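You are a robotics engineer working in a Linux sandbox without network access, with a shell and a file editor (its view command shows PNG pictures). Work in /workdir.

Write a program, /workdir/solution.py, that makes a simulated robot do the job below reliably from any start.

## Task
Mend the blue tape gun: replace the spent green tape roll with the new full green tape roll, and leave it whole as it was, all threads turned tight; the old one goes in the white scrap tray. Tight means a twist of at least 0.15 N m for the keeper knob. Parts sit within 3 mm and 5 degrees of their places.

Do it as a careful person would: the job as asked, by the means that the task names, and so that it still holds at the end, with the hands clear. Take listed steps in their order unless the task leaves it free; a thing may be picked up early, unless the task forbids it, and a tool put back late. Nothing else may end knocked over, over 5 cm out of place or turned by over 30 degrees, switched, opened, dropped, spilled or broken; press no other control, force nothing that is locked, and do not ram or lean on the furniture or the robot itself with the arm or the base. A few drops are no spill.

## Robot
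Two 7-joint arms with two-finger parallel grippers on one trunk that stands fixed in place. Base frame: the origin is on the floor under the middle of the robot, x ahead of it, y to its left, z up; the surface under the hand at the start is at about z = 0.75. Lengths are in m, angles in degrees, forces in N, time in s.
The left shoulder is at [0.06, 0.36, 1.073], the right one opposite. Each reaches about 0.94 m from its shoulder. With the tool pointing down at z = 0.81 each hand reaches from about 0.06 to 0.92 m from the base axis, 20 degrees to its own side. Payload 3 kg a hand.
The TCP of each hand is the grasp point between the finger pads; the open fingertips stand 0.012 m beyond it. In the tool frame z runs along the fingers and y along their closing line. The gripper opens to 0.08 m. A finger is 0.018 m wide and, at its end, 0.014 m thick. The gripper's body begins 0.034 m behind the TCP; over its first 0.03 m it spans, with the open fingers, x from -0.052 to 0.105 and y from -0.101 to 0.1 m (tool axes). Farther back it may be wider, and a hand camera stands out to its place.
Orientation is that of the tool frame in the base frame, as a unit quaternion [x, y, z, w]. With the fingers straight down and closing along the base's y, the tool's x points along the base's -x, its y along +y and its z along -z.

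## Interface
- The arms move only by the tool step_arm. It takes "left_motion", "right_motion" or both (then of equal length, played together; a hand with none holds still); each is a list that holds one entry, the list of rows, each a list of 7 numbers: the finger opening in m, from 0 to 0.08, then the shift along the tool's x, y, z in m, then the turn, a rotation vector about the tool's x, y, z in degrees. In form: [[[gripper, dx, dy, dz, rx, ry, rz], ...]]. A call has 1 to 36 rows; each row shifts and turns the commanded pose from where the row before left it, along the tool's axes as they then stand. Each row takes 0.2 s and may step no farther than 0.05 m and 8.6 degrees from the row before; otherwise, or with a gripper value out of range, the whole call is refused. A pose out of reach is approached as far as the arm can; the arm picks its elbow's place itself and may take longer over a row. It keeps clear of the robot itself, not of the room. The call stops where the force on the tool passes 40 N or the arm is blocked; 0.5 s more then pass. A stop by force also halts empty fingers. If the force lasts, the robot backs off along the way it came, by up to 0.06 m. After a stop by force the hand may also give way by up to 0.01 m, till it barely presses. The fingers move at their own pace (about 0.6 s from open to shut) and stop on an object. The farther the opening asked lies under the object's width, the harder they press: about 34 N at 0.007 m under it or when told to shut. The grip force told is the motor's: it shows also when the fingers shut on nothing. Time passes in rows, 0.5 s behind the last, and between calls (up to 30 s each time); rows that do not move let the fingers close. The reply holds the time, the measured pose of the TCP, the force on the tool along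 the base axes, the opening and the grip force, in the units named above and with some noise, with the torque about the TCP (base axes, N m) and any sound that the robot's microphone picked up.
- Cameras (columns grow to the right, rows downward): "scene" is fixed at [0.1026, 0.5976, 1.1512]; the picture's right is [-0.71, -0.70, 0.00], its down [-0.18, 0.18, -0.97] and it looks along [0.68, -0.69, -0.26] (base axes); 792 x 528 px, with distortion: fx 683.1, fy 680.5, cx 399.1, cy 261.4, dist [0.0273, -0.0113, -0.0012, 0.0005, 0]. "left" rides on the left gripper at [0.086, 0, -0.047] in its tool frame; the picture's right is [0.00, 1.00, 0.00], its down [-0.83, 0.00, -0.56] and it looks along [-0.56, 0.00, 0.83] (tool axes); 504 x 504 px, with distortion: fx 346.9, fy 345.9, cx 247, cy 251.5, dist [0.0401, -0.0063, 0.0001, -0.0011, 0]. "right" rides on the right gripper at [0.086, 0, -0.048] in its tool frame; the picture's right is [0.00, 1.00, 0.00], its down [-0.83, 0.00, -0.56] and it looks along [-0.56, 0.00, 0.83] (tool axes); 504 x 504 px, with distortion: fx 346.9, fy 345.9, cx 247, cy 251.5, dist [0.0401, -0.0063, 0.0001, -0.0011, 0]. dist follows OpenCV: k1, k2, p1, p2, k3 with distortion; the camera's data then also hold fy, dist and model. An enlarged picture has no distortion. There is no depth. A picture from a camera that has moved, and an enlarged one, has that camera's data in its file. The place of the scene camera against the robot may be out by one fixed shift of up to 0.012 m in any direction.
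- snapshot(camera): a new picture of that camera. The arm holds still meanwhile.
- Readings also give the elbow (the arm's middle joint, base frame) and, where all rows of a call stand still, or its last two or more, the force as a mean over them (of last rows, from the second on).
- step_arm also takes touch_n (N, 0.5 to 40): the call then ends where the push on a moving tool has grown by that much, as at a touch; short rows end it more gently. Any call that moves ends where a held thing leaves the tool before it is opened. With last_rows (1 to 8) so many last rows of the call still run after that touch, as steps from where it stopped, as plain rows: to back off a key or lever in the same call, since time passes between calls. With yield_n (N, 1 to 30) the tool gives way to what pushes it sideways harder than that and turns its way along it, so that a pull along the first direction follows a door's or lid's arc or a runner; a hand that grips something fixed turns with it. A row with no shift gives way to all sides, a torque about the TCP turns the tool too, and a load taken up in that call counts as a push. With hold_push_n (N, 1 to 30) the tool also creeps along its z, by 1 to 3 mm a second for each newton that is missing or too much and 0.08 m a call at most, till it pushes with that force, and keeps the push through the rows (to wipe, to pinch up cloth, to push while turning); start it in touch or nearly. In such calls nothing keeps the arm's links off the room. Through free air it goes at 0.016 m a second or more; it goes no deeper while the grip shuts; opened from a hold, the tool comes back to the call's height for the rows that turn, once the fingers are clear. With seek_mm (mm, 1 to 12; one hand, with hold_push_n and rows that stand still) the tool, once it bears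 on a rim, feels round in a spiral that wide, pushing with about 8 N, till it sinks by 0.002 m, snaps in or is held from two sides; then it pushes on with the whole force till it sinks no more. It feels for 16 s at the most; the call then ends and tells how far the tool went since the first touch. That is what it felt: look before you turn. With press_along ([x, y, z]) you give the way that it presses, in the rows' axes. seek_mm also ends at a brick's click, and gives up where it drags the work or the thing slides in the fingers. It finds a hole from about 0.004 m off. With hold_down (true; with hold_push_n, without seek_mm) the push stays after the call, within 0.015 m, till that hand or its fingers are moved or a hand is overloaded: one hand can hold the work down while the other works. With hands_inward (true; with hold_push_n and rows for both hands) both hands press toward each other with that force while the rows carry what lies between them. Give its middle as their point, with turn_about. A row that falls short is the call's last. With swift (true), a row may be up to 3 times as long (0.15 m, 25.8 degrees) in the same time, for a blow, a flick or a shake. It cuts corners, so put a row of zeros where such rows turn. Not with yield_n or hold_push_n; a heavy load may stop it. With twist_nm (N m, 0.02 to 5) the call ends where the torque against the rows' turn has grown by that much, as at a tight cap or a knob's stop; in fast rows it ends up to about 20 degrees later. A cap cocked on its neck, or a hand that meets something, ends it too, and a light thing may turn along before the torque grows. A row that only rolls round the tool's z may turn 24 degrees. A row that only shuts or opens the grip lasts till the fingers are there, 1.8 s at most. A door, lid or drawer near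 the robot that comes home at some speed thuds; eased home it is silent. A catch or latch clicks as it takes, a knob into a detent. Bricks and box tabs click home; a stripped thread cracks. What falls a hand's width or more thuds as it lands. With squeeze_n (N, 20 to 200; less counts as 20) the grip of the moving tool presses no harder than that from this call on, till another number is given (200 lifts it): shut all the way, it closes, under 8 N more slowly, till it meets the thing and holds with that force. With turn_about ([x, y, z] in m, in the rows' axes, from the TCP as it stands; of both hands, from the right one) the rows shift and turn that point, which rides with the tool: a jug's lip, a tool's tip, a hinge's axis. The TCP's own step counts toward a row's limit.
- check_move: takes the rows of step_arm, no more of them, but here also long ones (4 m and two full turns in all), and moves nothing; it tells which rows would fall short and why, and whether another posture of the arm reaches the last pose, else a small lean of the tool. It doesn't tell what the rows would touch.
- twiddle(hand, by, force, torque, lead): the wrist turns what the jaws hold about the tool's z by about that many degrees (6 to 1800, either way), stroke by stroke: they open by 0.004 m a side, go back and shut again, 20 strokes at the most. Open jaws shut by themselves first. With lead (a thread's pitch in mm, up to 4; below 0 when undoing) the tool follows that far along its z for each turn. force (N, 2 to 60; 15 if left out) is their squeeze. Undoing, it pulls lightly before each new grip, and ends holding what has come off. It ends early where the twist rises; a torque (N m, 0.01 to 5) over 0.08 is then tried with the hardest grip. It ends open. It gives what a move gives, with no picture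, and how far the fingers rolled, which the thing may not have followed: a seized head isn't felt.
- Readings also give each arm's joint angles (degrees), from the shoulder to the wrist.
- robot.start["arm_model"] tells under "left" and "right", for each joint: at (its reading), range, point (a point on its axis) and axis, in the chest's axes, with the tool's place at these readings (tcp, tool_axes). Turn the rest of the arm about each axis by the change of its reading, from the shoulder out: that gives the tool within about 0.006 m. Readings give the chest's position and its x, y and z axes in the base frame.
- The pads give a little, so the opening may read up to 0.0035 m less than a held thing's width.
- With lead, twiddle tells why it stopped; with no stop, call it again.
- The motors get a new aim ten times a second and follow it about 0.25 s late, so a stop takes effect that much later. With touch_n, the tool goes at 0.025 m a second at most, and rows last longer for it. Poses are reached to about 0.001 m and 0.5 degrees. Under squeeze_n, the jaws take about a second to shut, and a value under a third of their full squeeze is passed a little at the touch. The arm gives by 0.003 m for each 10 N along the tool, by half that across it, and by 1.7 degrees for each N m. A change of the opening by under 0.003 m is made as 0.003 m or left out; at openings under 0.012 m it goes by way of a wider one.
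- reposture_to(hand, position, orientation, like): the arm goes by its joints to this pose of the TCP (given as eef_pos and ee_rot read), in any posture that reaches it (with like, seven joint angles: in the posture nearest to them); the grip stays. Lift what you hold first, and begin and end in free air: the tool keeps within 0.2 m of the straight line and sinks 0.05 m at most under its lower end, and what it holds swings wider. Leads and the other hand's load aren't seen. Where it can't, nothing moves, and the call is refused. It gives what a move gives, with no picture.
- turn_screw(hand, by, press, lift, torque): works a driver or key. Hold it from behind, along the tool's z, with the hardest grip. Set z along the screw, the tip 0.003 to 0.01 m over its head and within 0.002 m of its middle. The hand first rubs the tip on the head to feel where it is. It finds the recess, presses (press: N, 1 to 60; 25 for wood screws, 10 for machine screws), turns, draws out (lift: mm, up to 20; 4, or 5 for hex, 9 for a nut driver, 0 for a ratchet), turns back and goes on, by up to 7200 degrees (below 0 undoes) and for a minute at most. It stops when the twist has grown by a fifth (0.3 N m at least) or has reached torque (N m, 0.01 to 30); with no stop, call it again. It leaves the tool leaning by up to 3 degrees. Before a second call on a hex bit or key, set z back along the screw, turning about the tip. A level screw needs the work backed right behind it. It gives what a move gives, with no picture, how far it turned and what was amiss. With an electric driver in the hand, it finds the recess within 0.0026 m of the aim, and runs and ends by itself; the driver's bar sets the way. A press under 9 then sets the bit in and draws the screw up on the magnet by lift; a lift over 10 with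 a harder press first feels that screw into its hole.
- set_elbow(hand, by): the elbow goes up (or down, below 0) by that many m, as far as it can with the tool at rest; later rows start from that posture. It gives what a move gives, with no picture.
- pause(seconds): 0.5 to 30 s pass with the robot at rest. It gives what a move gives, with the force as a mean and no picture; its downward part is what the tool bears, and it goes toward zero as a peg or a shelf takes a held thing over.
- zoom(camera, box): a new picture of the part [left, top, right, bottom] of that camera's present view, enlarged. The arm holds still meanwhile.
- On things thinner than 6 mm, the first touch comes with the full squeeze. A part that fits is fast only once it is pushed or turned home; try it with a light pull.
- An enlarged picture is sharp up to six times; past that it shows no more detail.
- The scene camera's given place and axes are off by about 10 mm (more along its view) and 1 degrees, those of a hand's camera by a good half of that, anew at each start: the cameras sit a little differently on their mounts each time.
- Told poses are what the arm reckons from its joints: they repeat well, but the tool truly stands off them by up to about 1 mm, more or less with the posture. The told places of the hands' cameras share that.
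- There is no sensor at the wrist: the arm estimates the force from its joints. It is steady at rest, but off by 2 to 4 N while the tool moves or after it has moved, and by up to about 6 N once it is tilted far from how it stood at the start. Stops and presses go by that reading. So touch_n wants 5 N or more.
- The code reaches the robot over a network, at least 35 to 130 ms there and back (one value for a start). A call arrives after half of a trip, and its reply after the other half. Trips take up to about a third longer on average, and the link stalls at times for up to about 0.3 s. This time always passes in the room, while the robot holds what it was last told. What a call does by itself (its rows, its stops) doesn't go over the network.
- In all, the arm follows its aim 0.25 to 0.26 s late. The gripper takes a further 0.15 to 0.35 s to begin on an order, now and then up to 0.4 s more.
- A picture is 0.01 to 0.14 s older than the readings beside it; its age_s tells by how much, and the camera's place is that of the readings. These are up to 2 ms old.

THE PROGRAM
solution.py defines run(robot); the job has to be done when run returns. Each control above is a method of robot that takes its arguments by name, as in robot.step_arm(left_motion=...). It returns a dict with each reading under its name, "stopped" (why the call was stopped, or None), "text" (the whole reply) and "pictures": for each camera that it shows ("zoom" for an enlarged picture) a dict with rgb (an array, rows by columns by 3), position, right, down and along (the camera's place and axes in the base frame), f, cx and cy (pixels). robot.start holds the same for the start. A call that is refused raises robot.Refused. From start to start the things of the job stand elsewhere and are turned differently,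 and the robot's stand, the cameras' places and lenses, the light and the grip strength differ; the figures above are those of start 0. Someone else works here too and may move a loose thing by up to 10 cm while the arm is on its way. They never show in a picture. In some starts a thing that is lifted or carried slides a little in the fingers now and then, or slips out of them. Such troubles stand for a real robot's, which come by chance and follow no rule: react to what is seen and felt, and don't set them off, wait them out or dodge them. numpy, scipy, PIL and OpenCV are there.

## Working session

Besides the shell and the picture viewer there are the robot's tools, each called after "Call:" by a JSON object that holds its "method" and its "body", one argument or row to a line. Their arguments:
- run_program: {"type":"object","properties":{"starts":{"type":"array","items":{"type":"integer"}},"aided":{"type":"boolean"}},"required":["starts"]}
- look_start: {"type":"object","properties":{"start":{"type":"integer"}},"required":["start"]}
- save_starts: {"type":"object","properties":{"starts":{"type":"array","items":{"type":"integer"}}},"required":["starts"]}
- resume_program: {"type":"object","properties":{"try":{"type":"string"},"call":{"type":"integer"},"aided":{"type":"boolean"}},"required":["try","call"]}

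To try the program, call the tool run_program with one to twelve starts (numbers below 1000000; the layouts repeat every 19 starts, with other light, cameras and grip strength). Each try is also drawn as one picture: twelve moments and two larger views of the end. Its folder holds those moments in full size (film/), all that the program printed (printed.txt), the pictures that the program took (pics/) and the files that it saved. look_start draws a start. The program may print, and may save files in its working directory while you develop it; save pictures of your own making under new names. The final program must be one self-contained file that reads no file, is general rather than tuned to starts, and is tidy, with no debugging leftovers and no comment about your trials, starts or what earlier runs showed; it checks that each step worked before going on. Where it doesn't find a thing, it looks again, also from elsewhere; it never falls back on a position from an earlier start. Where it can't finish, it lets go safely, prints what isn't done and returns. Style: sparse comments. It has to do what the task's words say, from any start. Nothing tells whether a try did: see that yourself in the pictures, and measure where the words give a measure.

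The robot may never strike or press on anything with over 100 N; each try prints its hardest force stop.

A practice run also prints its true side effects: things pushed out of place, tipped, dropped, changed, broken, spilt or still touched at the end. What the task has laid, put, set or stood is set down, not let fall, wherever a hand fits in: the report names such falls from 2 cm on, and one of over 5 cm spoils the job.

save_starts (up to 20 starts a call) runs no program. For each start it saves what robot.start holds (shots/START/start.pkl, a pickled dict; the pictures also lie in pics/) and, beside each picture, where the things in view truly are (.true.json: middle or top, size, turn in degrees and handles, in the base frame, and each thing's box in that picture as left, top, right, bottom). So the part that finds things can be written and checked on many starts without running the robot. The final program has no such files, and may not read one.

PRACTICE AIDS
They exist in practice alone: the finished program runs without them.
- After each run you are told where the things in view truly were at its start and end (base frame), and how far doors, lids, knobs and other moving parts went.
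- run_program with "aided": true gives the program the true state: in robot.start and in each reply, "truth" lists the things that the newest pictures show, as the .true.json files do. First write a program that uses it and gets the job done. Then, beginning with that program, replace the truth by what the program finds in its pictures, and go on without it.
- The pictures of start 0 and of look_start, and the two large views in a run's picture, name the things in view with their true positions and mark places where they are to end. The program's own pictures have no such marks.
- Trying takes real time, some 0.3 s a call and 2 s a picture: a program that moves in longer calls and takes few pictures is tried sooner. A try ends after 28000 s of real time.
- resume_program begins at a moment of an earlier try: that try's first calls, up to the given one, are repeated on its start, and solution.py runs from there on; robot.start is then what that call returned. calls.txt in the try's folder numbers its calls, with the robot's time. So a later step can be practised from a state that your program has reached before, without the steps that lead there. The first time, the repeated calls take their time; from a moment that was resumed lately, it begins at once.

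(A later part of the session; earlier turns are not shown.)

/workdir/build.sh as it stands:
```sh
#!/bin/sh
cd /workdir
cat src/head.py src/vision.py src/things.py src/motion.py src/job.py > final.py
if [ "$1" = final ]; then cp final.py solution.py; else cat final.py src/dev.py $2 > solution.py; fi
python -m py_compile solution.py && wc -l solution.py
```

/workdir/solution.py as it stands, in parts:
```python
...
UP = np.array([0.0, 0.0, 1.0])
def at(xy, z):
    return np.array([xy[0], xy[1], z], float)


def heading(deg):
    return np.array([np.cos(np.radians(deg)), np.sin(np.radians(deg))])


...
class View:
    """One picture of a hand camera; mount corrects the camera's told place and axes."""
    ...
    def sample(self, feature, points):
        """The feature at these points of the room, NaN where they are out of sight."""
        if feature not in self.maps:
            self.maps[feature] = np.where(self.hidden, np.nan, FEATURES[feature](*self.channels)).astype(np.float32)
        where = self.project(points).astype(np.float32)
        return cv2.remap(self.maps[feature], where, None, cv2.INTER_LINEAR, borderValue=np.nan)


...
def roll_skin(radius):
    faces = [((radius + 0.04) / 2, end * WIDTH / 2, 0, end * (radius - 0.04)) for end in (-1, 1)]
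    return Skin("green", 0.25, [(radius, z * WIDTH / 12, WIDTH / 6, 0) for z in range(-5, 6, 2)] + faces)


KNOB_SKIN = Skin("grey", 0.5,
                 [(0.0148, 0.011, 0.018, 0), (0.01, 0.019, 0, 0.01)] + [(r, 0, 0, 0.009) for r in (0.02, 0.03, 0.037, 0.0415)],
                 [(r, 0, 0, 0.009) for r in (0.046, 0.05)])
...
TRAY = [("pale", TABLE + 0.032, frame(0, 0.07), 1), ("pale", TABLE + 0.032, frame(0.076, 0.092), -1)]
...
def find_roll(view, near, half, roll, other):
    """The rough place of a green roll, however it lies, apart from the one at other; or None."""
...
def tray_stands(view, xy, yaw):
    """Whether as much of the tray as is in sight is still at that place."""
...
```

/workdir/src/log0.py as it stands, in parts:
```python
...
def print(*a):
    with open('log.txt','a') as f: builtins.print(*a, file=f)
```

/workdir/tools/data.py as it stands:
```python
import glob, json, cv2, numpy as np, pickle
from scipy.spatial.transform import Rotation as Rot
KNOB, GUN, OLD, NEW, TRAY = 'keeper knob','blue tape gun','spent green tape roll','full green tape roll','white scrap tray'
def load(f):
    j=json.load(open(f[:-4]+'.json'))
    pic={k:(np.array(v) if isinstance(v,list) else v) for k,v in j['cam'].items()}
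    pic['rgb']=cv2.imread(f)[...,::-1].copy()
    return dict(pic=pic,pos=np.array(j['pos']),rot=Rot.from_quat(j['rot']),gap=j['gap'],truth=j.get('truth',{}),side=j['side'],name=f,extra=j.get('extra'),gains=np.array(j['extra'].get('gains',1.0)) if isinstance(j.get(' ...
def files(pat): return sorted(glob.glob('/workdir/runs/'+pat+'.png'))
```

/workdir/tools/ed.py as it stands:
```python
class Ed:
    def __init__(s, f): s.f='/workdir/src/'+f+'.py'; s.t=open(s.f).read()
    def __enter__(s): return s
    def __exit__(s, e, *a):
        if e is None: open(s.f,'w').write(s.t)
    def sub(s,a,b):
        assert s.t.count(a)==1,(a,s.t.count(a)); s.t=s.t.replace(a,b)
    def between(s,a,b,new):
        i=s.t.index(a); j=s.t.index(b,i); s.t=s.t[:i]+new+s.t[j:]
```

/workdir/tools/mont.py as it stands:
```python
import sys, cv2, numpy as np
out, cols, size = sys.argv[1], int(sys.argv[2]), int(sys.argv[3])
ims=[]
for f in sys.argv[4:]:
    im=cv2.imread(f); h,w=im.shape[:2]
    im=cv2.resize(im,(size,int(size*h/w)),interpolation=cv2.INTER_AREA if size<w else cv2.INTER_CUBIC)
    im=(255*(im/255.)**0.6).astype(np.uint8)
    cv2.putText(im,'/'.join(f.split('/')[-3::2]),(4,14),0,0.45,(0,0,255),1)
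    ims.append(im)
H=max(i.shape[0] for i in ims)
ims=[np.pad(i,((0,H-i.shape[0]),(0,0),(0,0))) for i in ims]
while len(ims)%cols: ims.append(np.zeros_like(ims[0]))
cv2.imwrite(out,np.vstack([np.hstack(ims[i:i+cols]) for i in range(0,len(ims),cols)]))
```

```bash
cd /workdir && python - <<'E'
import sys; sys.path.insert(0,'tools')
from ed import Ed
with Ed('vision') as e:
    e.sub("""        turns = Rot.from_rotvec(np.cross(UP, axes) / np.sinc(np.arccos(axes[:, 2:].clip(0, 1)) / np.pi)).inv().as_matrix()
""","""        slants = np.arccos(axes[:, 2:].clip(0, 1))
        turns = Rot.from_rotvec(np.cross(UP, axes) / np.sinc(slants / np.pi)).inv().as_matrix()
""")
    e.sub("""            score, fits, area = score + np.sum(shown * excess, 1), fits + np.sum(shown * (excess > 0), 1), area + shown.sum(1)
""","""            score += np.sum(shown * excess, 1)
            fits += np.sum(shown * (excess > 0), 1)
            area += shown.sum(1)
""")
with Ed('things') as e:
    e.sub("""                 [(0.0148, 0.011, 0.018, 0), (0.01, 0.019, 0, 0.01)] + [(r, 0, 0, 0.009) for r in (0.02, 0.03, 0.037, 0.0415)],
""","""                 [(0.0148, 0.011, 0.018, 0), (0.01, 0.019, 0, 0.01)]
                 + [(r, 0, 0, 0.009) for r in (0.02, 0.03, 0.037, 0.0415)],
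""")
    e.sub("""radius=0.0437, skin=KNOB_SKIN, share=0.55)""","""radius=0.0437,
            skin=KNOB_SKIN, share=0.55)""")
    e.sub("""radius=0.0503, skin=roll_skin(0.0503))""","""radius=0.0503,
            skin=roll_skin(0.0503))""")
    e.sub("""    score = 0
    for feature, z, outline, weight in TRAY:
        value = view.sample(feature, at(xy, z) + u[..., None] * at(heading(yaw), 0) + v[..., None] * at(heading(yaw + 90), 0))
""","""    plane = u[..., None] * at(heading(yaw), 0) + v[..., None] * at(heading(yaw + 90), 0)
    score = 0
    for feature, z, outline, weight in TRAY:
        value = view.sample(feature, at(xy, z) + plane)
""")
with Ed('job') as e:
    e.sub("""SURVEY = [(0, 0.155, 0), (0.075, 0.13, 0), (-0.075, 0.13, 0), (0, 0.05, 0), (0, 0.085, 80), (0, 0.05, 160), (0, 0.155, 160)]
""","""SURVEY = [(0, 0.155, 0), (0.075, 0.13, 0), (-0.075, 0.13, 0), (0, 0.05, 0),
          (0, 0.085, 80), (0, 0.05, 160), (0, 0.155, 160)]
""")
E
./build.sh final; awk 'length>120{print FILENAME": "FNR": "length}' solution.py; python -m pyflakes solution.py 2>&1 | head; python - <<'E'
import numpy as np, pickle
import solution as s
st=pickle.load(open('shots/0/start.pkl','rb'))
v=s.View(st['pictures']['left'],np.zeros(6))
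print(s.find_roll(v,np.array([.8,.3]),0.16,s.FULL,np.array([0,0.])))
print(s.tray_stands(v,np.array([.8,.3]),10.))
E
cp solution.py tools/final_v1.py
```

```text
1152 solution.py
python3.13: No module named pyflakes
[0.86056189 0.30380807]
False
```

Call:
{"method": "run_program", "body": {
  "starts": [101,102,103,104,105,106,107,108,109,110,111,112],
  "aided": false
}}

```text
start 101: the program ran to its end; ended at 998 s after 223 calls; force stops 0; side effects: none; picture: runs/029_start101/film.png
truly, at the start (base frame, m): blue tape gun middle [0.66, -0.178, 0.792], turned -90.0 degrees; full green tape roll middle [0.753, 0.175, 0.774], turned 50.0 degrees; keeper knob middle [0.622, -0.246, 0.822], turned -90.0 degrees; spent green tape roll middle [0.622, -0.246, 0.787], turned -90.0 degrees; white scrap tray top [0.572, -0.461, 0.754], turned -111.0 degrees; white scrap tray middle [0.572, -0.461, 0.767], turned -111.0 degrees; ball of used tape middle [0.528, 0.035, 0.762], turned 10.0 degrees; ball of used tape middle [0.502, 0.185, 0.762], turned -90.0 degrees; marker pen middle [0.515, -0.08, 0.759], turned -86.0 degrees; ball of used tape middle [0.582, 0.125, 0.762], turned -40.0 degrees; empty tape core middle [0.538, 0.29, 0.774], turned -50.0 degrees
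truly, at the end (base frame, m): blue tape gun middle [0.657, -0.185, 0.792], turned -91.0 degrees; full green tape roll middle [0.618, -0.252, 0.787], turned 23.0 degrees; keeper knob middle [0.618, -0.252, 0.822], turned -160.0 degrees; spent green tape roll middle [0.578, -0.458, 0.778], turned -89.0 degrees; empty tape core middle [0.538, 0.29, 0.774], turned -50.0 degrees; white scrap tray middle [0.572, -0.461, 0.767], turned -111.0 degrees; ball of used tape middle [0.502, 0.185, 0.762], turned -90.0 degrees; ball of used tape middle [0.582, 0.125, 0.762], turned -40.0 degrees
truly, parts that move: tape turns from 0 (shut) to 75 (open) degrees: 0 at the start, 0 to 0 on the way, 0 at the end; tape turns from 0 (shut) to 75 (open) degrees: 0 at the start, 0 to 0 on the way, 0 at the end; tape turns from 0 (shut) to 75 (open) degrees: 0 at the start, 0 to 0 on the way, 0 at the end; tape turns from 0 (shut) to 75 (open) degrees: 0 at the start, 0 to 0 on the way, 0 at the end; tape turns from 0 (shut) to 75 (open) degrees: 0 at the start, 0 to 0 on the way, 0 at the end; tape gun brake nut turns from 0 (shut) to 180 (open) degrees: 0 at the start, 0 to 0 on the way, 0 at the end; tape gun hub turns from 0 (shut) to 360 (open) degrees: -0 at the start, -0 to -0 on the way, -0 at the end; tape turns from 0 (shut) to 75 (open) degrees: 0 at the start, 0 to 0 on the way, 0 at the end

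start 102: the program ran to its end; ended at 661 s after 224 calls; force stops 0; side effects: none; picture: runs/029_start102/film.png
truly, at the start (base frame, m): blue tape gun middle [0.655, -0.132, 0.792], turned -89.0 degrees; full green tape roll middle [0.762, 0.246, 0.774], turned 145.0 degrees; keeper knob middle [0.618, -0.2, 0.822], turned -89.0 degrees; spent green tape roll middle [0.618, -0.2, 0.787], turned -89.0 degrees; white scrap tray top [0.566, -0.391, 0.754], turned -75.0 degrees; ball of used tape middle [0.582, 0.175, 0.762], turned -40.0 degrees; ball of used tape middle [0.528, 0.085, 0.762], turned 10.0 degrees; ball of used tape middle [0.502, 0.235, 0.762], turned -90.0 degrees; empty tape core middle [0.538, 0.34, 0.774], turned -50.0 degrees; marker pen middle [0.515, -0.03, 0.759], turned -86.0 degrees; white scrap tray middle [0.566, -0.391, 0.767], turned -75.0 degrees
truly, at the end (base frame, m): blue tape gun middle [0.648, -0.14, 0.792], turned -92.0 degrees; full green tape roll middle [0.608, -0.207, 0.787], turned 100.0 degrees; keeper knob middle [0.608, -0.207, 0.822], turned -168.0 degrees; spent green tape roll middle [0.571, -0.393, 0.778], turned -90.0 degrees; empty tape core middle [0.538, 0.34, 0.774], turned -50.0 degrees; ball of used tape middle [0.502, 0.235, 0.762], turned -90.0 degrees; white scrap tray middle [0.566, -0.391, 0.767], turned -75.0 degrees; ball of used tape middle [0.582, 0.175, 0.762], turned -40.0 degrees; ball of used tape middle [0.528, 0.085, 0.762], turned 10.0 degrees
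truly, parts that move: tape turns from 0 (shut) to 75 (open) degrees: 0 at the start, 0 to 0 on the way, 0 at the end; tape turns from 0 (shut) to 75 (open) degrees: 0 at the start, 0 to 0 on the way, 0 at the end; tape turns from 0 (shut) to 75 (open) degrees: 0 at the start, 0 to 0 on the way, 0 at the end; tape turns from 0 (shut) to 75 (open) degrees: 0 at the start, 0 to 0 on the way, 0 at the end; tape turns from 0 (shut) to 75 (open) degrees: 0 at the start, 0 to 0 on the way, 0 at the end; tape turns from 0 (shut) to 75 (open) degrees: 0 at the start, 0 to 0 on the way, 0 at the end; tape turns from 0 (shut) to 75 (open) degrees: 0 at the start, 0 to 0 on the way, 0 at the end; tape turns from 0 (shut) to 75 (open) degrees: 0 at the start, 0 to 0 on the way, 0 at the end

start 103: the program ran to its end; ended at 617 s after 196 calls; force stops 0; side effects: none; picture: runs/029_start103/film.png
truly, at the start (base frame, m): blue tape gun middle [0.703, -0.039, 0.792], turned -88.0 degrees; full green tape roll middle [0.733, 0.27, 0.774], turned -7.0 degrees; keeper knob middle [0.667, -0.107, 0.822], turned -88.0 degrees; spent green tape roll middle [0.667, -0.107, 0.787], turned -88.0 degrees; white scrap tray top [0.582, -0.308, 0.754], turned -113.0 degrees; ball of used tape middle [0.578, 0.185, 0.762], turned 10.0 degrees; marker pen middle [0.565, 0.07, 0.759], turned -86.0 degrees; ball of used tape middle [0.552, 0.335, 0.762], turned -90.0 degrees; ball of used tape middle [0.632, 0.275, 0.762], turned -40.0 degrees; white scrap tray middle [0.582, -0.308, 0.767], turned -113.0 degrees; empty tape core middle [0.588, 0.44, 0.774], turned -50.0 degrees
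truly, at the end (base frame, m): blue tape gun middle [0.702, -0.043, 0.792], turned -90.0 degrees; full green tape roll middle [0.664, -0.11, 0.787], turned -39.0 degrees; keeper knob middle [0.664, -0.111, 0.822], turned -162.0 degrees; spent green tape roll middle [0.589, -0.308, 0.778], turned -89.0 degrees; ball of used tape middle [0.552, 0.335, 0.762], turned -90.0 degrees; empty tape core middle [0.588, 0.44, 0.774], turned -50.0 degrees; ball of used tape middle [0.632, 0.275, 0.762], turned -40.0 degrees; ball of used tape middle [0.578, 0.185, 0.762], turned 10.0 degrees; white scrap tray middle [0.582, -0.308, 0.767], turned -113.0 degrees; marker pen middle [0.565, 0.07, 0.759], turned -86.0 degrees
truly, parts that move: tape turns from 0 (shut) to 75 (open) degrees: 0 at the start, 0 to 0 on the way, 0 at the end; tape turns from 0 (shut) to 75 (open) degrees: 0 at the start, 0 to 0 on the way, 0 at the end; tape turns from 0 (shut) to 75 (open) degrees: 0 at the start, 0 to 0 on the way, 0 at the end; tape turns from 0 (shut) to 75 (open) degrees: 0 at the start, 0 to 0 on the way, 0 at the end; tape turns from 0 (shut) to 75 (open) degrees: 0 at the start, 0 to 0 on the way, 0 at the end; tape turns from 0 (shut) to 75 (open) degrees: 0 at the start, 0 to 0 on the way, 0 at the end; tape gun brake nut turns from 0 (shut) to 180 (open) degrees: 0 at the start, 0 to 0 on the way, 0 at the end; tape turns from 0 (shut) to 75 (open) degrees: 0 at the start, 0 to 0 on the way, 0 at the end

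start 104: the program ran to its end; ended at 649 s after 219 calls; force stops 0; side effects: none; picture: runs/029_start104/film.png
truly, at the start (base frame, m): blue tape gun middle [0.8, -0.116, 0.792], turned -94.0 degrees; full green tape roll middle [0.857, 0.193, 0.774], turned -118.0 degrees; keeper knob middle [0.758, -0.181, 0.822], turned -94.0 degrees; spent green tape roll middle [0.758, -0.181, 0.787], turned -94.0 degrees; white scrap tray top [0.731, -0.406, 0.754], turned -83.0 degrees; white scrap tray middle [0.731, -0.406, 0.767], turned -83.0 degrees; marker pen middle [0.665, -0.03, 0.759], turned -86.0 degrees; ball of used tape middle [0.678, 0.085, 0.762], turned 10.0 degrees
truly, at the end (base frame, m): blue tape gun middle [0.796, -0.125, 0.792], turned -95.0 degrees; full green tape roll middle [0.753, -0.189, 0.787], turned -140.0 degrees; keeper knob middle [0.752, -0.189, 0.822], turned 0.0 degrees; spent green tape roll middle [0.735, -0.408, 0.778], turned -96.0 degrees; white scrap tray top [0.732, -0.406, 0.754], turned -83.0 degrees; empty tape core middle [0.688, 0.34, 0.774], turned -50.0 degrees; ball of used tape middle [0.652, 0.235, 0.762], turned -90.0 degrees; white scrap tray middle [0.732, -0.406, 0.767], turned -83.0 degrees; ball of used tape middle [0.732, 0.175, 0.762], turned -40.0 degrees
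truly, parts that move: tape turns from 0 (shut) to 75 (open) degrees: 0 at the start, 0 to 0 on the way, 0 at the end; tape turns from 0 (shut) to 75 (open) degrees: 0 at the start, 0 to 0 on the way, 0 at the end; tape gun brake nut turns from 0 (shut) to 180 (open) degrees: 0 at the start, 0 to 0 on the way, 0 at the end; tape gun hub turns from 0 (shut) to 360 (open) degrees: -0 at the start, -0 to -0 on the way, -0 at the end; tape turns from 0 (shut) to 75 (open) degrees: 0 at the start, 0 to 0 on the way, 0 at the end; tape turns from 0 (shut) to 75 (open) degrees: 0 at the start, 0 to 0 on the way, 0 at the end; tape turns from 0 (shut) to 75 (open) degrees: 0 at the start, 0 to 0 on the way, 0 at the end; tape turns from 0 (shut) to 75 (open) degrees: 0 at the start, 0 to 0 on the way, 0 at the end

start 105: the program ran to its end; ended at 538 s after 292 calls; force stops 0; side effects: none; picture: runs/029_start105/film.png
truly, at the start (base frame, m): blue tape gun middle [0.706, -0.043, 0.792], turned -89.0 degrees; full green tape roll middle [0.799, 0.297, 0.774], turned -135.0 degrees; keeper knob middle [0.669, -0.111, 0.822], turned -89.0 degrees; spent green tape roll middle [0.669, -0.111, 0.787], turned -89.0 degrees; white scrap tray top [0.586, -0.293, 0.754], turned -94.0 degrees; ball of used tape middle [0.632, 0.225, 0.762], turned -40.0 degrees; ball of used tape middle [0.552, 0.285, 0.762], turned -90.0 degrees; empty tape core middle [0.588, 0.39, 0.774], turned -50.0 degrees; ball of used tape middle [0.578, 0.135, 0.762], turned 10.0 degrees; white scrap tray middle [0.586, -0.293, 0.767], turned -94.0 degrees; marker pen middle [0.565, 0.02, 0.759], turned -86.0 degrees
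truly, at the end (base frame, m): blue tape gun middle [0.7, -0.047, 0.792], turned -91.0 degrees; full green tape roll middle [0.799, 0.297, 0.774], turned -135.0 degrees; keeper knob middle [0.459, -0.159, 0.76], turned -150.0 degrees; spent green tape roll middle [0.593, -0.292, 0.778], turned -91.0 degrees; white scrap tray top [0.586, -0.293, 0.754], turned -94.0 degrees; empty tape core middle [0.588, 0.39, 0.774], turned -50.0 degrees; ball of used tape middle [0.552, 0.285, 0.762], turned -90.0 degrees; ball of used tape middle [0.632, 0.225, 0.762], turned -40.0 degrees; white scrap tray middle [0.586, -0.293, 0.767], turned -94.0 degrees; ball of used tape middle [0.578, 0.135, 0.762], turned 10.0 degrees; half used brown tape roll middle [0.597, 0.645, 0.774], turned -90.0 degrees
truly, parts that move: tape turns from 0 (shut) to 75 (open) degrees: 0 at the start, 0 to 0 on the way, 0 at the end; tape turns from 0 (shut) to 75 (open) degrees: 0 at the start, 0 to 0 on the way, 0 at the end; tape gun brake nut turns from 0 (shut) to 180 (open) degrees: 0 at the start, 0 to 0 on the way, 0 at the end; tape turns from 0 (shut) to 75 (open) degrees: 0 at the start, 0 to 0 on the way, 0 at the end; tape turns from 0 (shut) to 75 (open) degrees: 0 at the start, 0 to 0 on the way, 0 at the end; tape turns from 0 (shut) to 75 (open) degrees: 0 at the start, 0 to 0 on the way, 0 at the end; tape turns from 0 (shut) to 75 (open) degrees: 0 at the start, 0 to 0 on the way, 0 at the end; tape turns from 0 (shut) to 75 (open) degrees: 0 at the start, 0 to 0 on the way, 0 at the end
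Stopped: the full roll can't be stood up. Not done: put the full roll on the hub; screw the keeper knob on tight.

start 106: the program ran to its end; ended at 746 s after 293 calls; force stops 0; side effects: none; picture: runs/029_start106/film.png
truly, at the start (base frame, m): blue tape gun middle [0.747, -0.094, 0.792], turned -91.0 degrees; full green tape roll middle [0.827, 0.178, 0.774], turned -16.0 degrees; keeper knob middle [0.708, -0.161, 0.822], turned -91.0 degrees; spent green tape roll middle [0.708, -0.161, 0.787], turned -91.0 degrees; white scrap tray top [0.726, -0.384, 0.754], turned -89.0 degrees; white scrap tray middle [0.726, -0.384, 0.767], turned -89.0 degrees; ball of used tape middle [0.628, 0.085, 0.762], turned 10.0 degrees; marker pen middle [0.615, -0.03, 0.759], turned -86.0 degrees; ball of used tape middle [0.602, 0.235, 0.762], turned -90.0 degrees; ball of used tape middle [0.682, 0.175, 0.762], turned -40.0 degrees
truly, at the end (base frame, m): blue tape gun middle [0.742, -0.101, 0.792], turned -91.0 degrees; full green tape roll middle [0.702, -0.168, 0.787], turned -61.0 degrees; keeper knob middle [0.703, -0.167, 0.822], turned -56.0 degrees; spent green tape roll middle [0.729, -0.384, 0.778], turned -88.0 degrees; white scrap tray top [0.726, -0.384, 0.754], turned -89.0 degrees; empty tape core middle [0.638, 0.34, 0.774], turned -50.0 degrees; ball of used tape middle [0.602, 0.235, 0.762], turned -90.0 degrees; ball of used tape middle [0.682, 0.175, 0.762], turned -40.0 degrees; white scrap tray middle [0.726, -0.384, 0.767], turned -89.0 degrees; ball of used tape middle [0.628, 0.085, 0.762], turned 10.0 degrees
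truly, parts that move: tape turns from 0 (shut) to 75 (open) degrees: 0 at the start, 0 to 0 on the way, 0 at the end; tape gun brake nut turns from 0 (shut) to 180 (open) degrees: 0 at the start, 0 to 0 on the way, 0 at the end; tape turns from 0 (shut) to 75 (open) degrees: 0 at the start, 0 to 0 on the way, 0 at the end; tape gun hub turns from 0 (shut) to 360 (open) degrees: -0 at the start, -0 to -0 on the way, -0 at the end; tape turns from 0 (shut) to 75 (open) degrees: 0 at the start, 0 to 0 on the way, 0 at the end; tape turns from 0 (shut) to 75 (open) degrees: 0 at the start, 0 to 0 on the way, 0 at the end; tape turns from 0 (shut) to 75 (open) degrees: 0 at the start, 0 to 0 on the way, 0 at the end; tape turns from 0 (shut) to 75 (open) degrees: 0 at the start, 0 to 0 on the way, 0 at the end

start 107: the program ran to its end; ended at 609 s after 189 calls; force stops 0; side effects: none; picture: runs/029_start107/film.png
truly, at the start (base frame, m): blue tape gun middle [0.744, 0.001, 0.792], turned -89.0 degrees; full green tape roll middle [0.848, 0.288, 0.774], turned 18.0 degrees; keeper knob middle [0.707, -0.067, 0.822], turned -89.0 degrees; spent green tape roll middle [0.707, -0.067, 0.787], turned -89.0 degrees; white scrap tray top [0.643, -0.31, 0.754], turned -86.0 degrees; ball of used tape middle [0.682, 0.275, 0.762], turned -40.0 degrees; ball of used tape middle [0.602, 0.335, 0.762], turned -90.0 degrees; ball of used tape middle [0.628, 0.185, 0.762], turned 10.0 degrees; empty tape core middle [0.638, 0.44, 0.774], turned -50.0 degrees; marker pen middle [0.615, 0.07, 0.759], turned -86.0 degrees; white scrap tray middle [0.643, -0.31, 0.767], turned -86.0 degrees
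truly, at the end (base frame, m): blue tape gun middle [0.736, -0.004, 0.792], turned -94.0 degrees; full green tape roll middle [0.693, -0.068, 0.787], turned -25.0 degrees; keeper knob middle [0.693, -0.069, 0.822], turned -161.0 degrees; spent green tape roll middle [0.648, -0.311, 0.778], turned -87.0 degrees; white scrap tray top [0.643, -0.31, 0.754], turned -86.0 degrees; ball of used tape middle [0.602, 0.335, 0.762], turned -90.0 degrees; empty tape core middle [0.638, 0.44, 0.774], turned -50.0 degrees; ball of used tape middle [0.682, 0.275, 0.762], turned -40.0 degrees; ball of used tape middle [0.628, 0.185, 0.762], turned 10.0 degrees; white scrap tray middle [0.643, -0.31, 0.767], turned -86.0 degrees; marker pen middle [0.615, 0.07, 0.759], turned -86.0 degrees
truly, parts that move: tape turns from 0 (shut) to 75 (open) degrees: 0 at the start, 0 to 0 on the way, 0 at the end; tape turns from 0 (shut) to 75 (open) degrees: 0 at the start, 0 to 0 on the way, 0 at the end; tape turns from 0 (shut) to 75 (open) degrees: 0 at the start, 0 to 0 on the way, 0 at the end; tape turns from 0 (shut) to 75 (open) degrees: 0 at the start, 0 to 0 on the way, 0 at the end; tape turns from 0 (shut) to 75 (open) degrees: 0 at the start, 0 to 0 on the way, 0 at the end; tape gun brake nut turns from 0 (shut) to 180 (open) degrees: 0 at the start, 0 to 0 on the way, 0 at the end; tape turns from 0 (shut) to 75 (open) degrees: 0 at the start, 0 to 0 on the way, 0 at the end; tape turns from 0 (shut) to 75 (open) degrees: 0 at the start, 0 to 0 on the way, 0 at the end

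start 108: the program ran to its end; ended at 732 s after 229 calls; force stops 0; side effects: none; picture: runs/029_start108/film.png
truly, at the start (base frame, m): blue tape gun middle [0.639, -0.022, 0.792], turned -95.0 degrees; full green tape roll middle [0.715, 0.317, 0.774], turned 58.0 degrees; keeper knob middle [0.595, -0.086, 0.822], turned -95.0 degrees; spent green tape roll middle [0.595, -0.086, 0.787], turned -95.0 degrees; white scrap tray top [0.535, -0.281, 0.754], turned -65.0 degrees; white scrap tray middle [0.535, -0.281, 0.767], turned -65.0 degrees; ball of used tape middle [0.528, 0.185, 0.762], turned 10.0 degrees; marker pen middle [0.515, 0.07, 0.759], turned -86.0 degrees; ball of used tape middle [0.582, 0.275, 0.762], turned -40.0 degrees; ball of used tape middle [0.502, 0.335, 0.762], turned -90.0 degrees; empty tape core middle [0.538, 0.44, 0.774], turned -50.0 degrees; tape middle [0.843, -0.226, 0.774], turned to 0.0 degrees (shut 0.0, open 75.0); tape middle [0.845, -0.238, 0.774], turned to 0.0 degrees (shut 0.0, open 75.0)
truly, at the end (base frame, m): blue tape gun middle [0.633, -0.026, 0.792], turned -100.0 degrees; full green tape roll middle [0.584, -0.085, 0.787], turned 1.0 degrees; keeper knob middle [0.584, -0.085, 0.822], turned -128.0 degrees; spent green tape roll middle [0.543, -0.283, 0.778], turned -95.0 degrees; empty tape core middle [0.538, 0.44, 0.774], turned -50.0 degrees; ball of used tape middle [0.502, 0.335, 0.762], turned -90.0 degrees; ball of used tape middle [0.582, 0.275, 0.762], turned -40.0 degrees; ball of used tape middle [0.528, 0.185, 0.762], turned 10.0 degrees; white scrap tray middle [0.536, -0.281, 0.767], turned -65.0 degrees; half used brown tape roll middle [0.547, 0.695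, 0.774], turned -90.0 degrees; marker pen middle [0.515, 0.07, 0.759], turned -86.0 degrees
truly, parts that move: tape turns from 0 (shut) to 75 (open) degrees: 0 at the start, 0 to 0 on the way, 0 at the end; tape turns from 0 (shut) to 75 (open) degrees: 0 at the start, 0 to 0 on the way, 0 at the end; tape turns from 0 (shut) to 75 (open) degrees: 0 at the start, 0 to 0 on the way, 0 at the end; tape turns from 0 (shut) to 75 (open) degrees: 0 at the start, 0 to 0 on the way, 0 at the end; tape turns from 0 (shut) to 75 (open) degrees: 0 at the start, 0 to 0 on the way, 0 at the end; tape turns from 0 (shut) to 75 (open) degrees: 0 at the start, 0 to 0 on the way, 0 at the end; tape turns from 0 (shut) to 75 (open) degrees: 0 at the start, 0 to 0 on the way, 0 at the end; tape turns from 0 (shut) to 75 (open) degrees: 0 at the start, 0 to 0 on the way, 0 at the end

start 109: the program ran to its end; ended at 1011 s after 234 calls; force stops 0; side effects: none; picture: runs/029_start109/film.png
truly, at the start (base frame, m): blue tape gun middle [0.658, -0.141, 0.792], turned -90.0 degrees; full green tape roll middle [0.738, 0.228, 0.774], turned 136.0 degrees; keeper knob middle [0.619, -0.209, 0.822], turned -90.0 degrees; spent green tape roll middle [0.619, -0.209, 0.787], turned -90.0 degrees; white scrap tray top [0.568, -0.386, 0.754], turned -100.0 degrees; ball of used tape middle [0.528, 0.085, 0.762], turned 10.0 degrees; ball of used tape middle [0.582, 0.175, 0.762], turned -40.0 degrees; white scrap tray middle [0.568, -0.386, 0.767], turned -100.0 degrees; ball of used tape middle [0.502, 0.235, 0.762], turned -90.0 degrees; marker pen middle [0.515, -0.03, 0.759], turned -86.0 degrees; empty tape core middle [0.538, 0.34, 0.774],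 turned -50.0 degrees
truly, at the end (base frame, m): blue tape gun middle [0.653, -0.144, 0.792], turned -92.0 degrees; full green tape roll middle [0.613, -0.21, 0.787], turned 100.0 degrees; keeper knob middle [0.613, -0.21, 0.822], turned 175.0 degrees; spent green tape roll middle [0.572, -0.384, 0.778], turned -91.0 degrees; empty tape core middle [0.538, 0.34, 0.774], turned -50.0 degrees; ball of used tape middle [0.502, 0.235, 0.762], turned -90.0 degrees; white scrap tray middle [0.568, -0.386, 0.767], turned -100.0 degrees; half used brown tape roll middle [0.547, 0.595, 0.774], turned -90.0 degrees; ball of used tape middle [0.582, 0.175, 0.762], turned -40.0 degrees; ball of used tape middle [0.528, 0.085, 0.762], turned 10.0 degrees
truly, parts that move: tape turns from 0 (shut) to 75 (open) degrees: 0 at the start, 0 to 0 on the way, 0 at the end; tape turns from 0 (shut) to 75 (open) degrees: 0 at the start, 0 to 0 on the way, 0 at the end; tape turns from 0 (shut) to 75 (open) degrees: 0 at the start, 0 to 0 on the way, 0 at the end; tape turns from 0 (shut) to 75 (open) degrees: 0 at the start, 0 to 0 on the way, 0 at the end; tape turns from 0 (shut) to 75 (open) degrees: 0 at the start, 0 to 0 on the way, 0 at the end; tape turns from 0 (shut) to 75 (open) degrees: 0 at the start, 0 to 0 on the way, 0 at the end; tape turns from 0 (shut) to 75 (open) degrees: 0 at the start, 0 to 0 on the way, 0 at the end; tape turns from 0 (shut) to 75 (open) degrees: 0 at the start, 0 to 0 on the way, 0 at the end

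start 110: the program ran to its end; ended at 632 s after 197 calls; force stops 0; side effects: none; picture: runs/029_start110/film.png
truly, at the start (base frame, m): blue tape gun middle [0.664, -0.059, 0.792], turned -90.0 degrees; full green tape roll middle [0.726, 0.179, 0.774], turned -84.0 degrees; keeper knob middle [0.626, -0.126, 0.822], turned -90.0 degrees; spent green tape roll middle [0.626, -0.126, 0.787], turned -90.0 degrees; white scrap tray top [0.529, -0.327, 0.754], turned -120.0 degrees; white scrap tray middle [0.529, -0.327, 0.767], turned -120.0 degrees; ball of used tape middle [0.582, 0.225, 0.762], turned -40.0 degrees; ball of used tape middle [0.528, 0.135, 0.762], turned 10.0 degrees; ball of used tape middle [0.502, 0.285, 0.762], turned -90.0 degrees; empty tape core middle [0.538, 0.39, 0.774], turned -50.0 degrees; marker pen middle [0.515, 0.02, 0.759], turned -86.0 degrees; tape gun middle [0.881, -0.021, 0.78], turned -48.0 degrees
truly, at the end (base frame, m): blue tape gun middle [0.661, -0.066, 0.792], turned -91.0 degrees; full green tape roll middle [0.621, -0.133, 0.787], turned -122.0 degrees; keeper knob middle [0.621, -0.133, 0.822], turned -143.0 degrees; spent green tape roll middle [0.539, -0.325, 0.778], turned -86.0 degrees; empty tape core middle [0.538, 0.39, 0.774], turned -50.0 degrees; ball of used tape middle [0.502, 0.285, 0.762], turned -90.0 degrees; white scrap tray middle [0.529, -0.327, 0.767], turned -120.0 degrees; ball of used tape middle [0.582, 0.225, 0.762], turned -40.0 degrees; ball of used tape middle [0.528, 0.135, 0.762], turned 10.0 degrees
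truly, parts that move: tape turns from 0 (shut) to 75 (open) degrees: 0 at the start, 0 to 0 on the way, 0 at the end; tape turns from 0 (shut) to 75 (open) degrees: 0 at the start, 0 to 0 on the way, 0 at the end; tape turns from 0 (shut) to 75 (open) degrees: 0 at the start, 0 to 0 on the way, 0 at the end; tape turns from 0 (shut) to 75 (open) degrees: 0 at the start, 0 to 0 on the way, 0 at the end; tape turns from 0 (shut) to 75 (open) degrees: 0 at the start, 0 to 0 on the way, 0 at the end; tape turns from 0 (shut) to 75 (open) degrees: 0 at the start, 0 to 0 on the way, 0 at the end; tape turns from 0 (shut) to 75 (open) degrees: 0 at the start, 0 to 0 on the way, 0 at the end; tape turns from 0 (shut) to 75 (open) degrees: 0 at the start, 0 to 0 on the way, 0 at the end

start 111: the program ran to its end; ended at 1288 s after 288 calls; force stops 0; side effects: none; picture: runs/029_start111/film.png
truly, at the start (base frame, m): blue tape gun middle [0.651, -0.186, 0.792], turned -85.0 degrees; full green tape roll middle [0.774, 0.111, 0.774], turned -158.0 degrees; keeper knob middle [0.62, -0.257, 0.822], turned -85.0 degrees; spent green tape roll middle [0.62, -0.257, 0.787], turned -85.0 degrees; white scrap tray top [0.542, -0.458, 0.754], turned -73.0 degrees; ball of used tape middle [0.528, 0.035, 0.762], turned 10.0 degrees; ball of used tape middle [0.502, 0.185, 0.762], turned -90.0 degrees; white scrap tray middle [0.542, -0.458, 0.767], turned -73.0 degrees; ball of used tape middle [0.582, 0.125, 0.762], turned -40.0 degrees; marker pen middle [0.515, -0.08, 0.759], turned -86.0 degrees; empty tape core middle [0.538, 0.29, 0.774], turned -50.0 degrees
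truly, at the end (base frame, m): blue tape gun middle [0.645, -0.191, 0.792], turned -89.0 degrees; full green tape roll middle [0.609, -0.259, 0.787], turned 176.0 degrees; keeper knob middle [0.608, -0.259, 0.822], turned -143.0 degrees; spent green tape roll middle [0.551, -0.459, 0.778], turned -87.0 degrees; white scrap tray top [0.542, -0.458, 0.754], turned -73.0 degrees; empty tape core middle [0.538, 0.29, 0.774], turned -50.0 degrees; white scrap tray middle [0.542, -0.458, 0.767], turned -73.0 degrees; ball of used tape middle [0.502, 0.185, 0.762], turned -90.0 degrees; ball of used tape middle [0.582, 0.125, 0.762], turned -40.0 degrees
truly, parts that move: tape turns from 0 (shut) to 75 (open) degrees: 0 at the start, 0 to 0 on the way, 0 at the end; tape turns from 0 (shut) to 75 (open) degrees: 0 at the start, 0 to 0 on the way, 0 at the end; tape turns from 0 (shut) to 75 (open) degrees: 0 at the start, 0 to 0 on the way, 0 at the end; tape turns from 0 (shut) to 75 (open) degrees: 0 at the start, 0 to 0 on the way, 0 at the end; tape turns from 0 (shut) to 75 (open) degrees: 0 at the start, 0 to 0 on the way, 0 at the end; tape turns from 0 (shut) to 75 (open) degrees: 0 at the start, 0 to 0 on the way, 0 at the end; tape turns from 0 (shut) to 75 (open) degrees: 0 at the start, 0 to 0 on the way, 0 at the end; tape gun brake nut turns from 0 (shut) to 180 (open) degrees: 0 at the start, 0 to 0 on the way, 0 at the end

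start 112: the program ran to its end; ended at 640 s after 207 calls; force stops 0; side effects: none; picture: runs/029_start112/film.png
truly, at the start (base frame, m): blue tape gun middle [0.638, 0.0, 0.792], turned -94.0 degrees; full green tape roll middle [0.768, 0.278, 0.774], turned -52.0 degrees; keeper knob middle [0.595, -0.065, 0.822], turned -94.0 degrees; spent green tape roll middle [0.595, -0.065, 0.787], turned -94.0 degrees; white scrap tray top [0.626, -0.272, 0.754], turned -94.0 degrees; white scrap tray middle [0.626, -0.272, 0.767], turned -94.0 degrees; ball of used tape middle [0.582, 0.275, 0.762], turned -40.0 degrees; ball of used tape middle [0.528, 0.185, 0.762], turned 10.0 degrees; ball of used tape middle [0.502, 0.335, 0.762], turned -90.0 degrees; empty tape core middle [0.538, 0.44, 0.774], turned -50.0 degrees; marker pen middle [0.515, 0.07, 0.759], turned -86.0 degrees; tape middle [0.843, -0.226, 0.774], turned to 0.0 degrees (shut 0.0, open 75.0); tape middle [0.845, -0.238, 0.774], turned to 0.0 degrees (shut 0.0, open 75.0); tape middle [0.851, -0.249, 0.774], turned to 0.0 degrees (shut 0.0, open 75.0)
truly, at the end (base frame, m): blue tape gun middle [0.632, -0.01, 0.792], turned -94.0 degrees; full green tape roll middle [0.59, -0.074, 0.787], turned -99.0 degrees; keeper knob middle [0.589, -0.075, 0.822], turned -122.0 degrees; spent green tape roll middle [0.625, -0.274, 0.778], turned -96.0 degrees; white scrap tray top [0.626, -0.272, 0.754], turned -94.0 degrees; empty tape core middle [0.538, 0.44, 0.774], turned -50.0 degrees; ball of used tape middle [0.502, 0.335, 0.762], turned -90.0 degrees; ball of used tape middle [0.582, 0.275, 0.762], turned -40.0 degrees; ball of used tape middle [0.528, 0.185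, 0.762], turned 10.0 degrees; white scrap tray middle [0.626, -0.272, 0.767], turned -94.0 degrees; half used brown tape roll middle [0.547, 0.695, 0.774], turned -90.0 degrees; marker pen middle [0.515, 0.07, 0.759], turned -86.0 degrees
truly, parts that move: tape turns from 0 (shut) to 75 (open) degrees: 0 at the start, 0 to 0 on the way, 0 at the end; tape turns from 0 (shut) to 75 (open) degrees: 0 at the start, 0 to 0 on the way, 0 at the end; tape turns from 0 (shut) to 75 (open) degrees: 0 at the start, 0 to 0 on the way, 0 at the end; tape turns from 0 (shut) to 75 (open) degrees: 0 at the start, 0 to 0 on the way, 0 at the end; tape turns from 0 (shut) to 75 (open) degrees: 0 at the start, 0 to 0 on the way, 0 at the end; tape turns from 0 (shut) to 75 (open) degrees: 0 at the start, 0 to 0 on the way, 0 at the end; tape turns from 0 (shut) to 75 (open) degrees: 0 at the start, 0 to 0 on the way, 0 at the end; tape turns from 0 (shut) to 75 (open) degrees: 0 at the start, 0 to 0 on the way, 0 at the end
```

```bash
cd /workdir; ls runs/029_start105 runs/029_start105/pics | head -30; for s in 101 109 111; do echo == $s; grep -n twiddle runs/029_start$s/calls.txt | tr '\n' ';'; echo; done; sed -n 85,130p runs/029_start105/calls.txt | tr '\n' ';'
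```

```text
runs/029_start105:
calls.txt
film
film.png
pics
printed.txt
solution.py

runs/029_start105/pics:
000_left.json
000_left.png
000_right.json
000_right.png
000_scene.json
000_scene.png
003_right.json
003_right.png
006_right.json
006_right.png
008_right.json
008_right.png
010_right.json
010_right.png
014_right.json
014_right.png
016_right.json
016_right.png
020_right.json
020_right.png
022_right.json
== 101
34:34 127.3 s twiddle;39:39 212.2 s twiddle;44:44 294.5 s twiddle;49:49 380.1 s twiddle;54:54 455.5 s twiddle;59:59 531.2 s twiddle;64:64 602.7 s twiddle;188:188 870.6 s twiddle;193:193 934.7 s twiddle;198:198 950.5 s twiddle;
== 109
34:34 117.7 s twiddle;39:39 188.4 s twiddle;44:44 259.2 s twiddle;49:49 330.0 s twiddle;54:54 400.7 s twiddle;59:59 471.2 s twiddle;64:64 542.0 s twiddle;69:69 593.0 s twiddle;194:194 875.6 s twiddle;201:201 940.8 s twiddle;
== 111
34:34 115.7 s twiddle;39:39 191.7 s twiddle;44:44 265.0 s twiddle;49:49 341.0 s twiddle;54:54 414.8 s twiddle;59:59 489.4 s twiddle;64:64 542.7 s twiddle;234:234 895.0 s twiddle;239:239 966.5 s twiddle;244:244 1038.2 s twiddle;249:249 1109.9 s twiddle;254:254 1176.1 s twiddle;259:259 1231.7 s twiddle;
85 298.8 s snapshot;86 303.2 s step_arm;87 303.3 s snapshot;88 307.4 s step_arm;89 307.4 s snapshot;90 309.7 s step_arm;91 312.1 s step_arm;92 312.2 s snapshot;93 313.4 s step_arm;94 313.5 s snapshot;95 316.2 s step_arm;96 316.4 s snapshot;97 320.8 s step_arm;98 320.9 s snapshot;99 327.0 s step_arm;100 327.1 s snapshot;101 328.3 s step_arm;102 328.4 s snapshot;103 329.4 s step_arm;104 329.5 s snapshot;105 330.6 s step_arm;106 330.7 s snapshot;107 331.7 s step_arm;108 331.8 s snapshot;109 333.0 s step_arm;110 333.0 s snapshot;111 334.0 s step_arm;112 334.1 s snapshot;113 335.3 s step_arm;114 335.5 s snapshot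;115 336.5 s step_arm;116 340.1 s step_arm;117 340.2 s snapshot;118 341.4 s step_arm;119 341.5 s snapshot;120 344.3 s step_arm;121 344.4 s snapshot;122 348.8 s step_arm;123 348.9 s snapshot;124 355.1 s step_arm;125 355.1 s snapshot;126 356.4 s step_arm;127 356.5 s snapshot;128 357.5 s step_arm;129 357.6 s snapshot;130 358.8 s step_arm;
```

View /workdir/runs/029_start105/film.png

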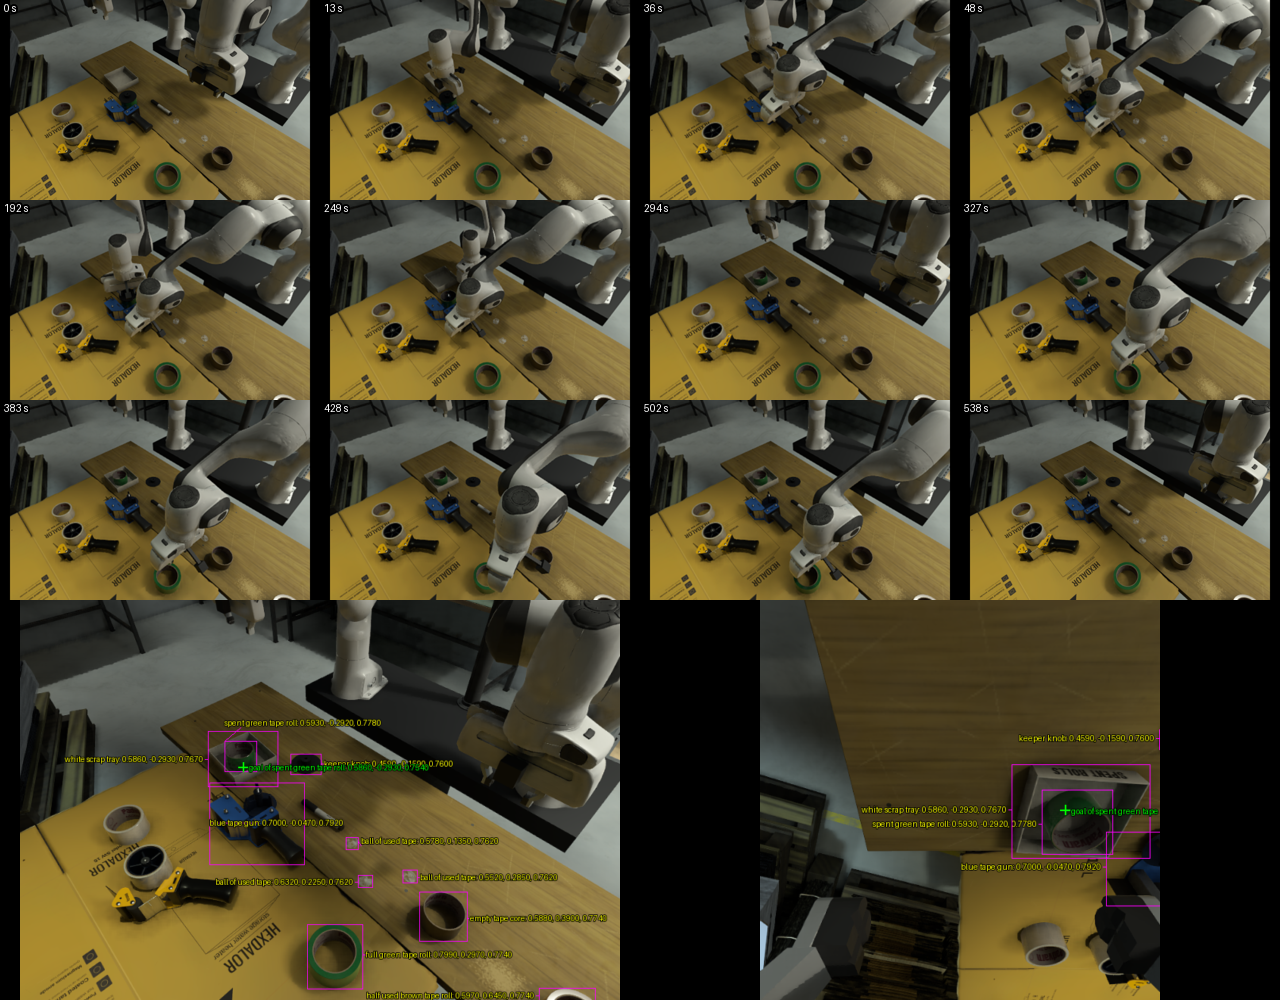

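```bash
cd /workdir && cat tools/v.py | head -40; cat runs/029_start105/pics/102_left.json | head -c 900; python tools/mont.py view/m105.png 4 400 runs/029_start105/pics/{100,102,104,106,108,110,112,114}_left.png; ./build.sh
```

```text
import sys; sys.path.insert(0,'/workdir/tools')
from data import load, files, glob, json, pickle
from data import KNOB as K_,GUN as G_,OLD as O_,NEW as N_,TRAY as T_
for _f in ('head','vision','things'):
    try: exec(open(f'/workdir/src/{_f}.py').read())
    except FileNotFoundError: pass
Z=np.zeros(6)
def mk(d,mount=Z,hide=True):
    v=View(d['pic'],mount,d.get('gains',1.0))
    for side in (-1,1) if hide else ():
        v.hide(d['pos']+d['rot'].apply([(x,side*(d['gap']/2+y),z) for x in (-0.011,0.011) for y,z in ((-0.001,0.013),(0.016,0.013),(-0.001,-0.036),(0.035,-0.036))]),5 if mount.any() else 20)
    return v
def base(d): 
    im=(255*(d['pic']['rgb'][...,::-1]/255.)**0.6).astype(np.uint8).copy()
    cv2.putText(im,d['name'].split('/runs/')[-1][:-4],(4,14),0,0.45,(0,0,255),1); return im
def draw(im,view,c):
    s=c.sighting
    if len(s.rays):
        e=abs(s.errors(c.centre,c.tilt))
        for p,k in zip(view.project(view.origin+s.rays@view.axes.T),e): cv2.circle(im,(int(p[0]*8),int(p[1]*8)),8,(0,255,255) if k<0.0006 else (0,0,255),-1,16,3)
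    h=view.hidden>0; im[h]=(im[h]*0.7+[0,0,50]).astype(np.uint8)
    return im
def sheet(ims,cols,size=400,out='/workdir/view/a.png'):
    ims=[cv2.resize(i,(size,int(size*i.shape[0]/i.shape[1])),interpolation=cv2.INTER_AREA) for i in ims]
    while len(ims)%cols: ims.append(ims[0]*0)
    cv2.imwrite(out,np.vstack([np.hstack(ims[i:i+cols]) for i in range(0,len(ims),cols)]))
np.set_printoptions(precision=2,suppress=True,linewidth=170)
_M={}
def mount_of(run,rim=None):
    if run in _M and rim is None: return _M[run]
    fs=sorted(glob.glob(run+'/d0??_knob.png'))[:4]; cs=[]
    for f in fs:
        d=load(f); v=mk(d); k=np.array(d['truth'][K_]['centre'])
        sc,xy,_=match(v,[('grey',0.814,band(0,0.042),1),('grey',0.814,band(0.046,0.056),-1)],k,0.03)
        cs.append(Circle(v,[rim or Rim('chroma',0.0437,0.0015)],at(xy,0.814)))
    m,xy,res=calibrate([c.sighting for c in cs],at(cs[0].centre,0.814))
    _M[run]=m,xy-k[:2],res
    return _M[run]
1209 solution.pycat: runs/029_start105/pics/102_left.json: No such file or directory
[ WARN:0@0.008] global loadsave.cpp:275 findDecoder imread_('runs/029_start105/pics/100_left.png'): can't open/read file: check file path/integrity
Traceback (most recent call last):
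  File "/workdir/tools/mont.py", line 5, in <module>
    im=cv2.imread(f); h,w=im.shape[:2]
                          ^^^^^^^^
AttributeError: 'NoneType' object has no attribute 'shape'
```

View /workdir/view/m105.png

```text
The path /workdir/view/m105.png does not exist. Please provide a valid path.
```

```bash
cd /workdir && ls runs/029_start105/pics | grep png | tr '\n' ' '; cat runs/029_start105/pics/003_right.json | head -c 900
```

```text
000_left.png 000_right.png 000_scene.png 003_right.png 006_right.png 008_right.png 010_right.png 014_right.png 016_right.png 020_right.png 022_right.png 025_right.png 027_right.png 039_right.png 045_right.png 052_right.png 066_right.png 068_right.png 071_right.png 075_right.png 077_right.png 083_right.png 084_right.png 096_right.png 098_right.png 100_right.png 102_right.png 104_right.png 108_left.png 110_left.png 112_left.png 114_left.png 117_left.png 119_left.png 121_left.png 123_left.png 125_left.png 127_left.png 129_left.png 131_left.png 134_left.png 136_left.png 139_left.png 141_left.png 143_left.png 145_left.png 147_left.png 149_left.png 151_left.png 153_left.png 155_left.png 158_left.png 161_left.png 163_left.png 165_left.png 167_left.png 170_left.png 172_left.png 174_left.png 176_left.png 178_left.png 180_left.png 182_left.png 184_left.png 187_left.png 189_left.png 191_left.png 194_left.png 196_left.png 198_left.png 200_left.png 202_left.png 204_left.png 206_left.png 208_left.png 210_left.png 213_left.png 215_left.png 218_left.png 220_left.png 222_left.png 224_left.png 226_left.png 228_left.png 230_left.png 232_left.png 234_left.png 236_left.png 240_left.png 242_left.png 244_left.png 246_left.png 248_left.png 250_left.png 252_left.png 254_left.png 256_left.png 258_left.png 260_left.png 262_left.png 266_left.png 268_left.png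 270_left.png 272_left.png 274_left.png 276_left.png 278_left.png 280_left.png 282_left.png 284_left.png 287_left.png 289_left.png 292_left.png 294_left.png 296_left.png 298_left.png 300_left.png 302_left.png 304_left.png 306_left.png 309_left.png 311_left.png 313_left.png 315_left.png {"position": [0.4538, -0.1397, 1.1277], "right": [-0.0003, 1.0, -0.0004], "down": [0.8275, 0.0004, 0.5614], "along": [0.5614, -0.0002, -0.8275], "f": 346.9, "cx": 247.0, "cy": 251.5, "fy": 345.9, "dist": [0.0401, -0.0063, 0.0001, -0.0011, 0], "model": "radial", "age_s": 0.106}
```

```bash
cd /workdir && python tools/mont.py view/m105.png 4 400 runs/029_start105/pics/{114,117,119,121,123,125,127,129}_left.png
```

```text
(no output)
```

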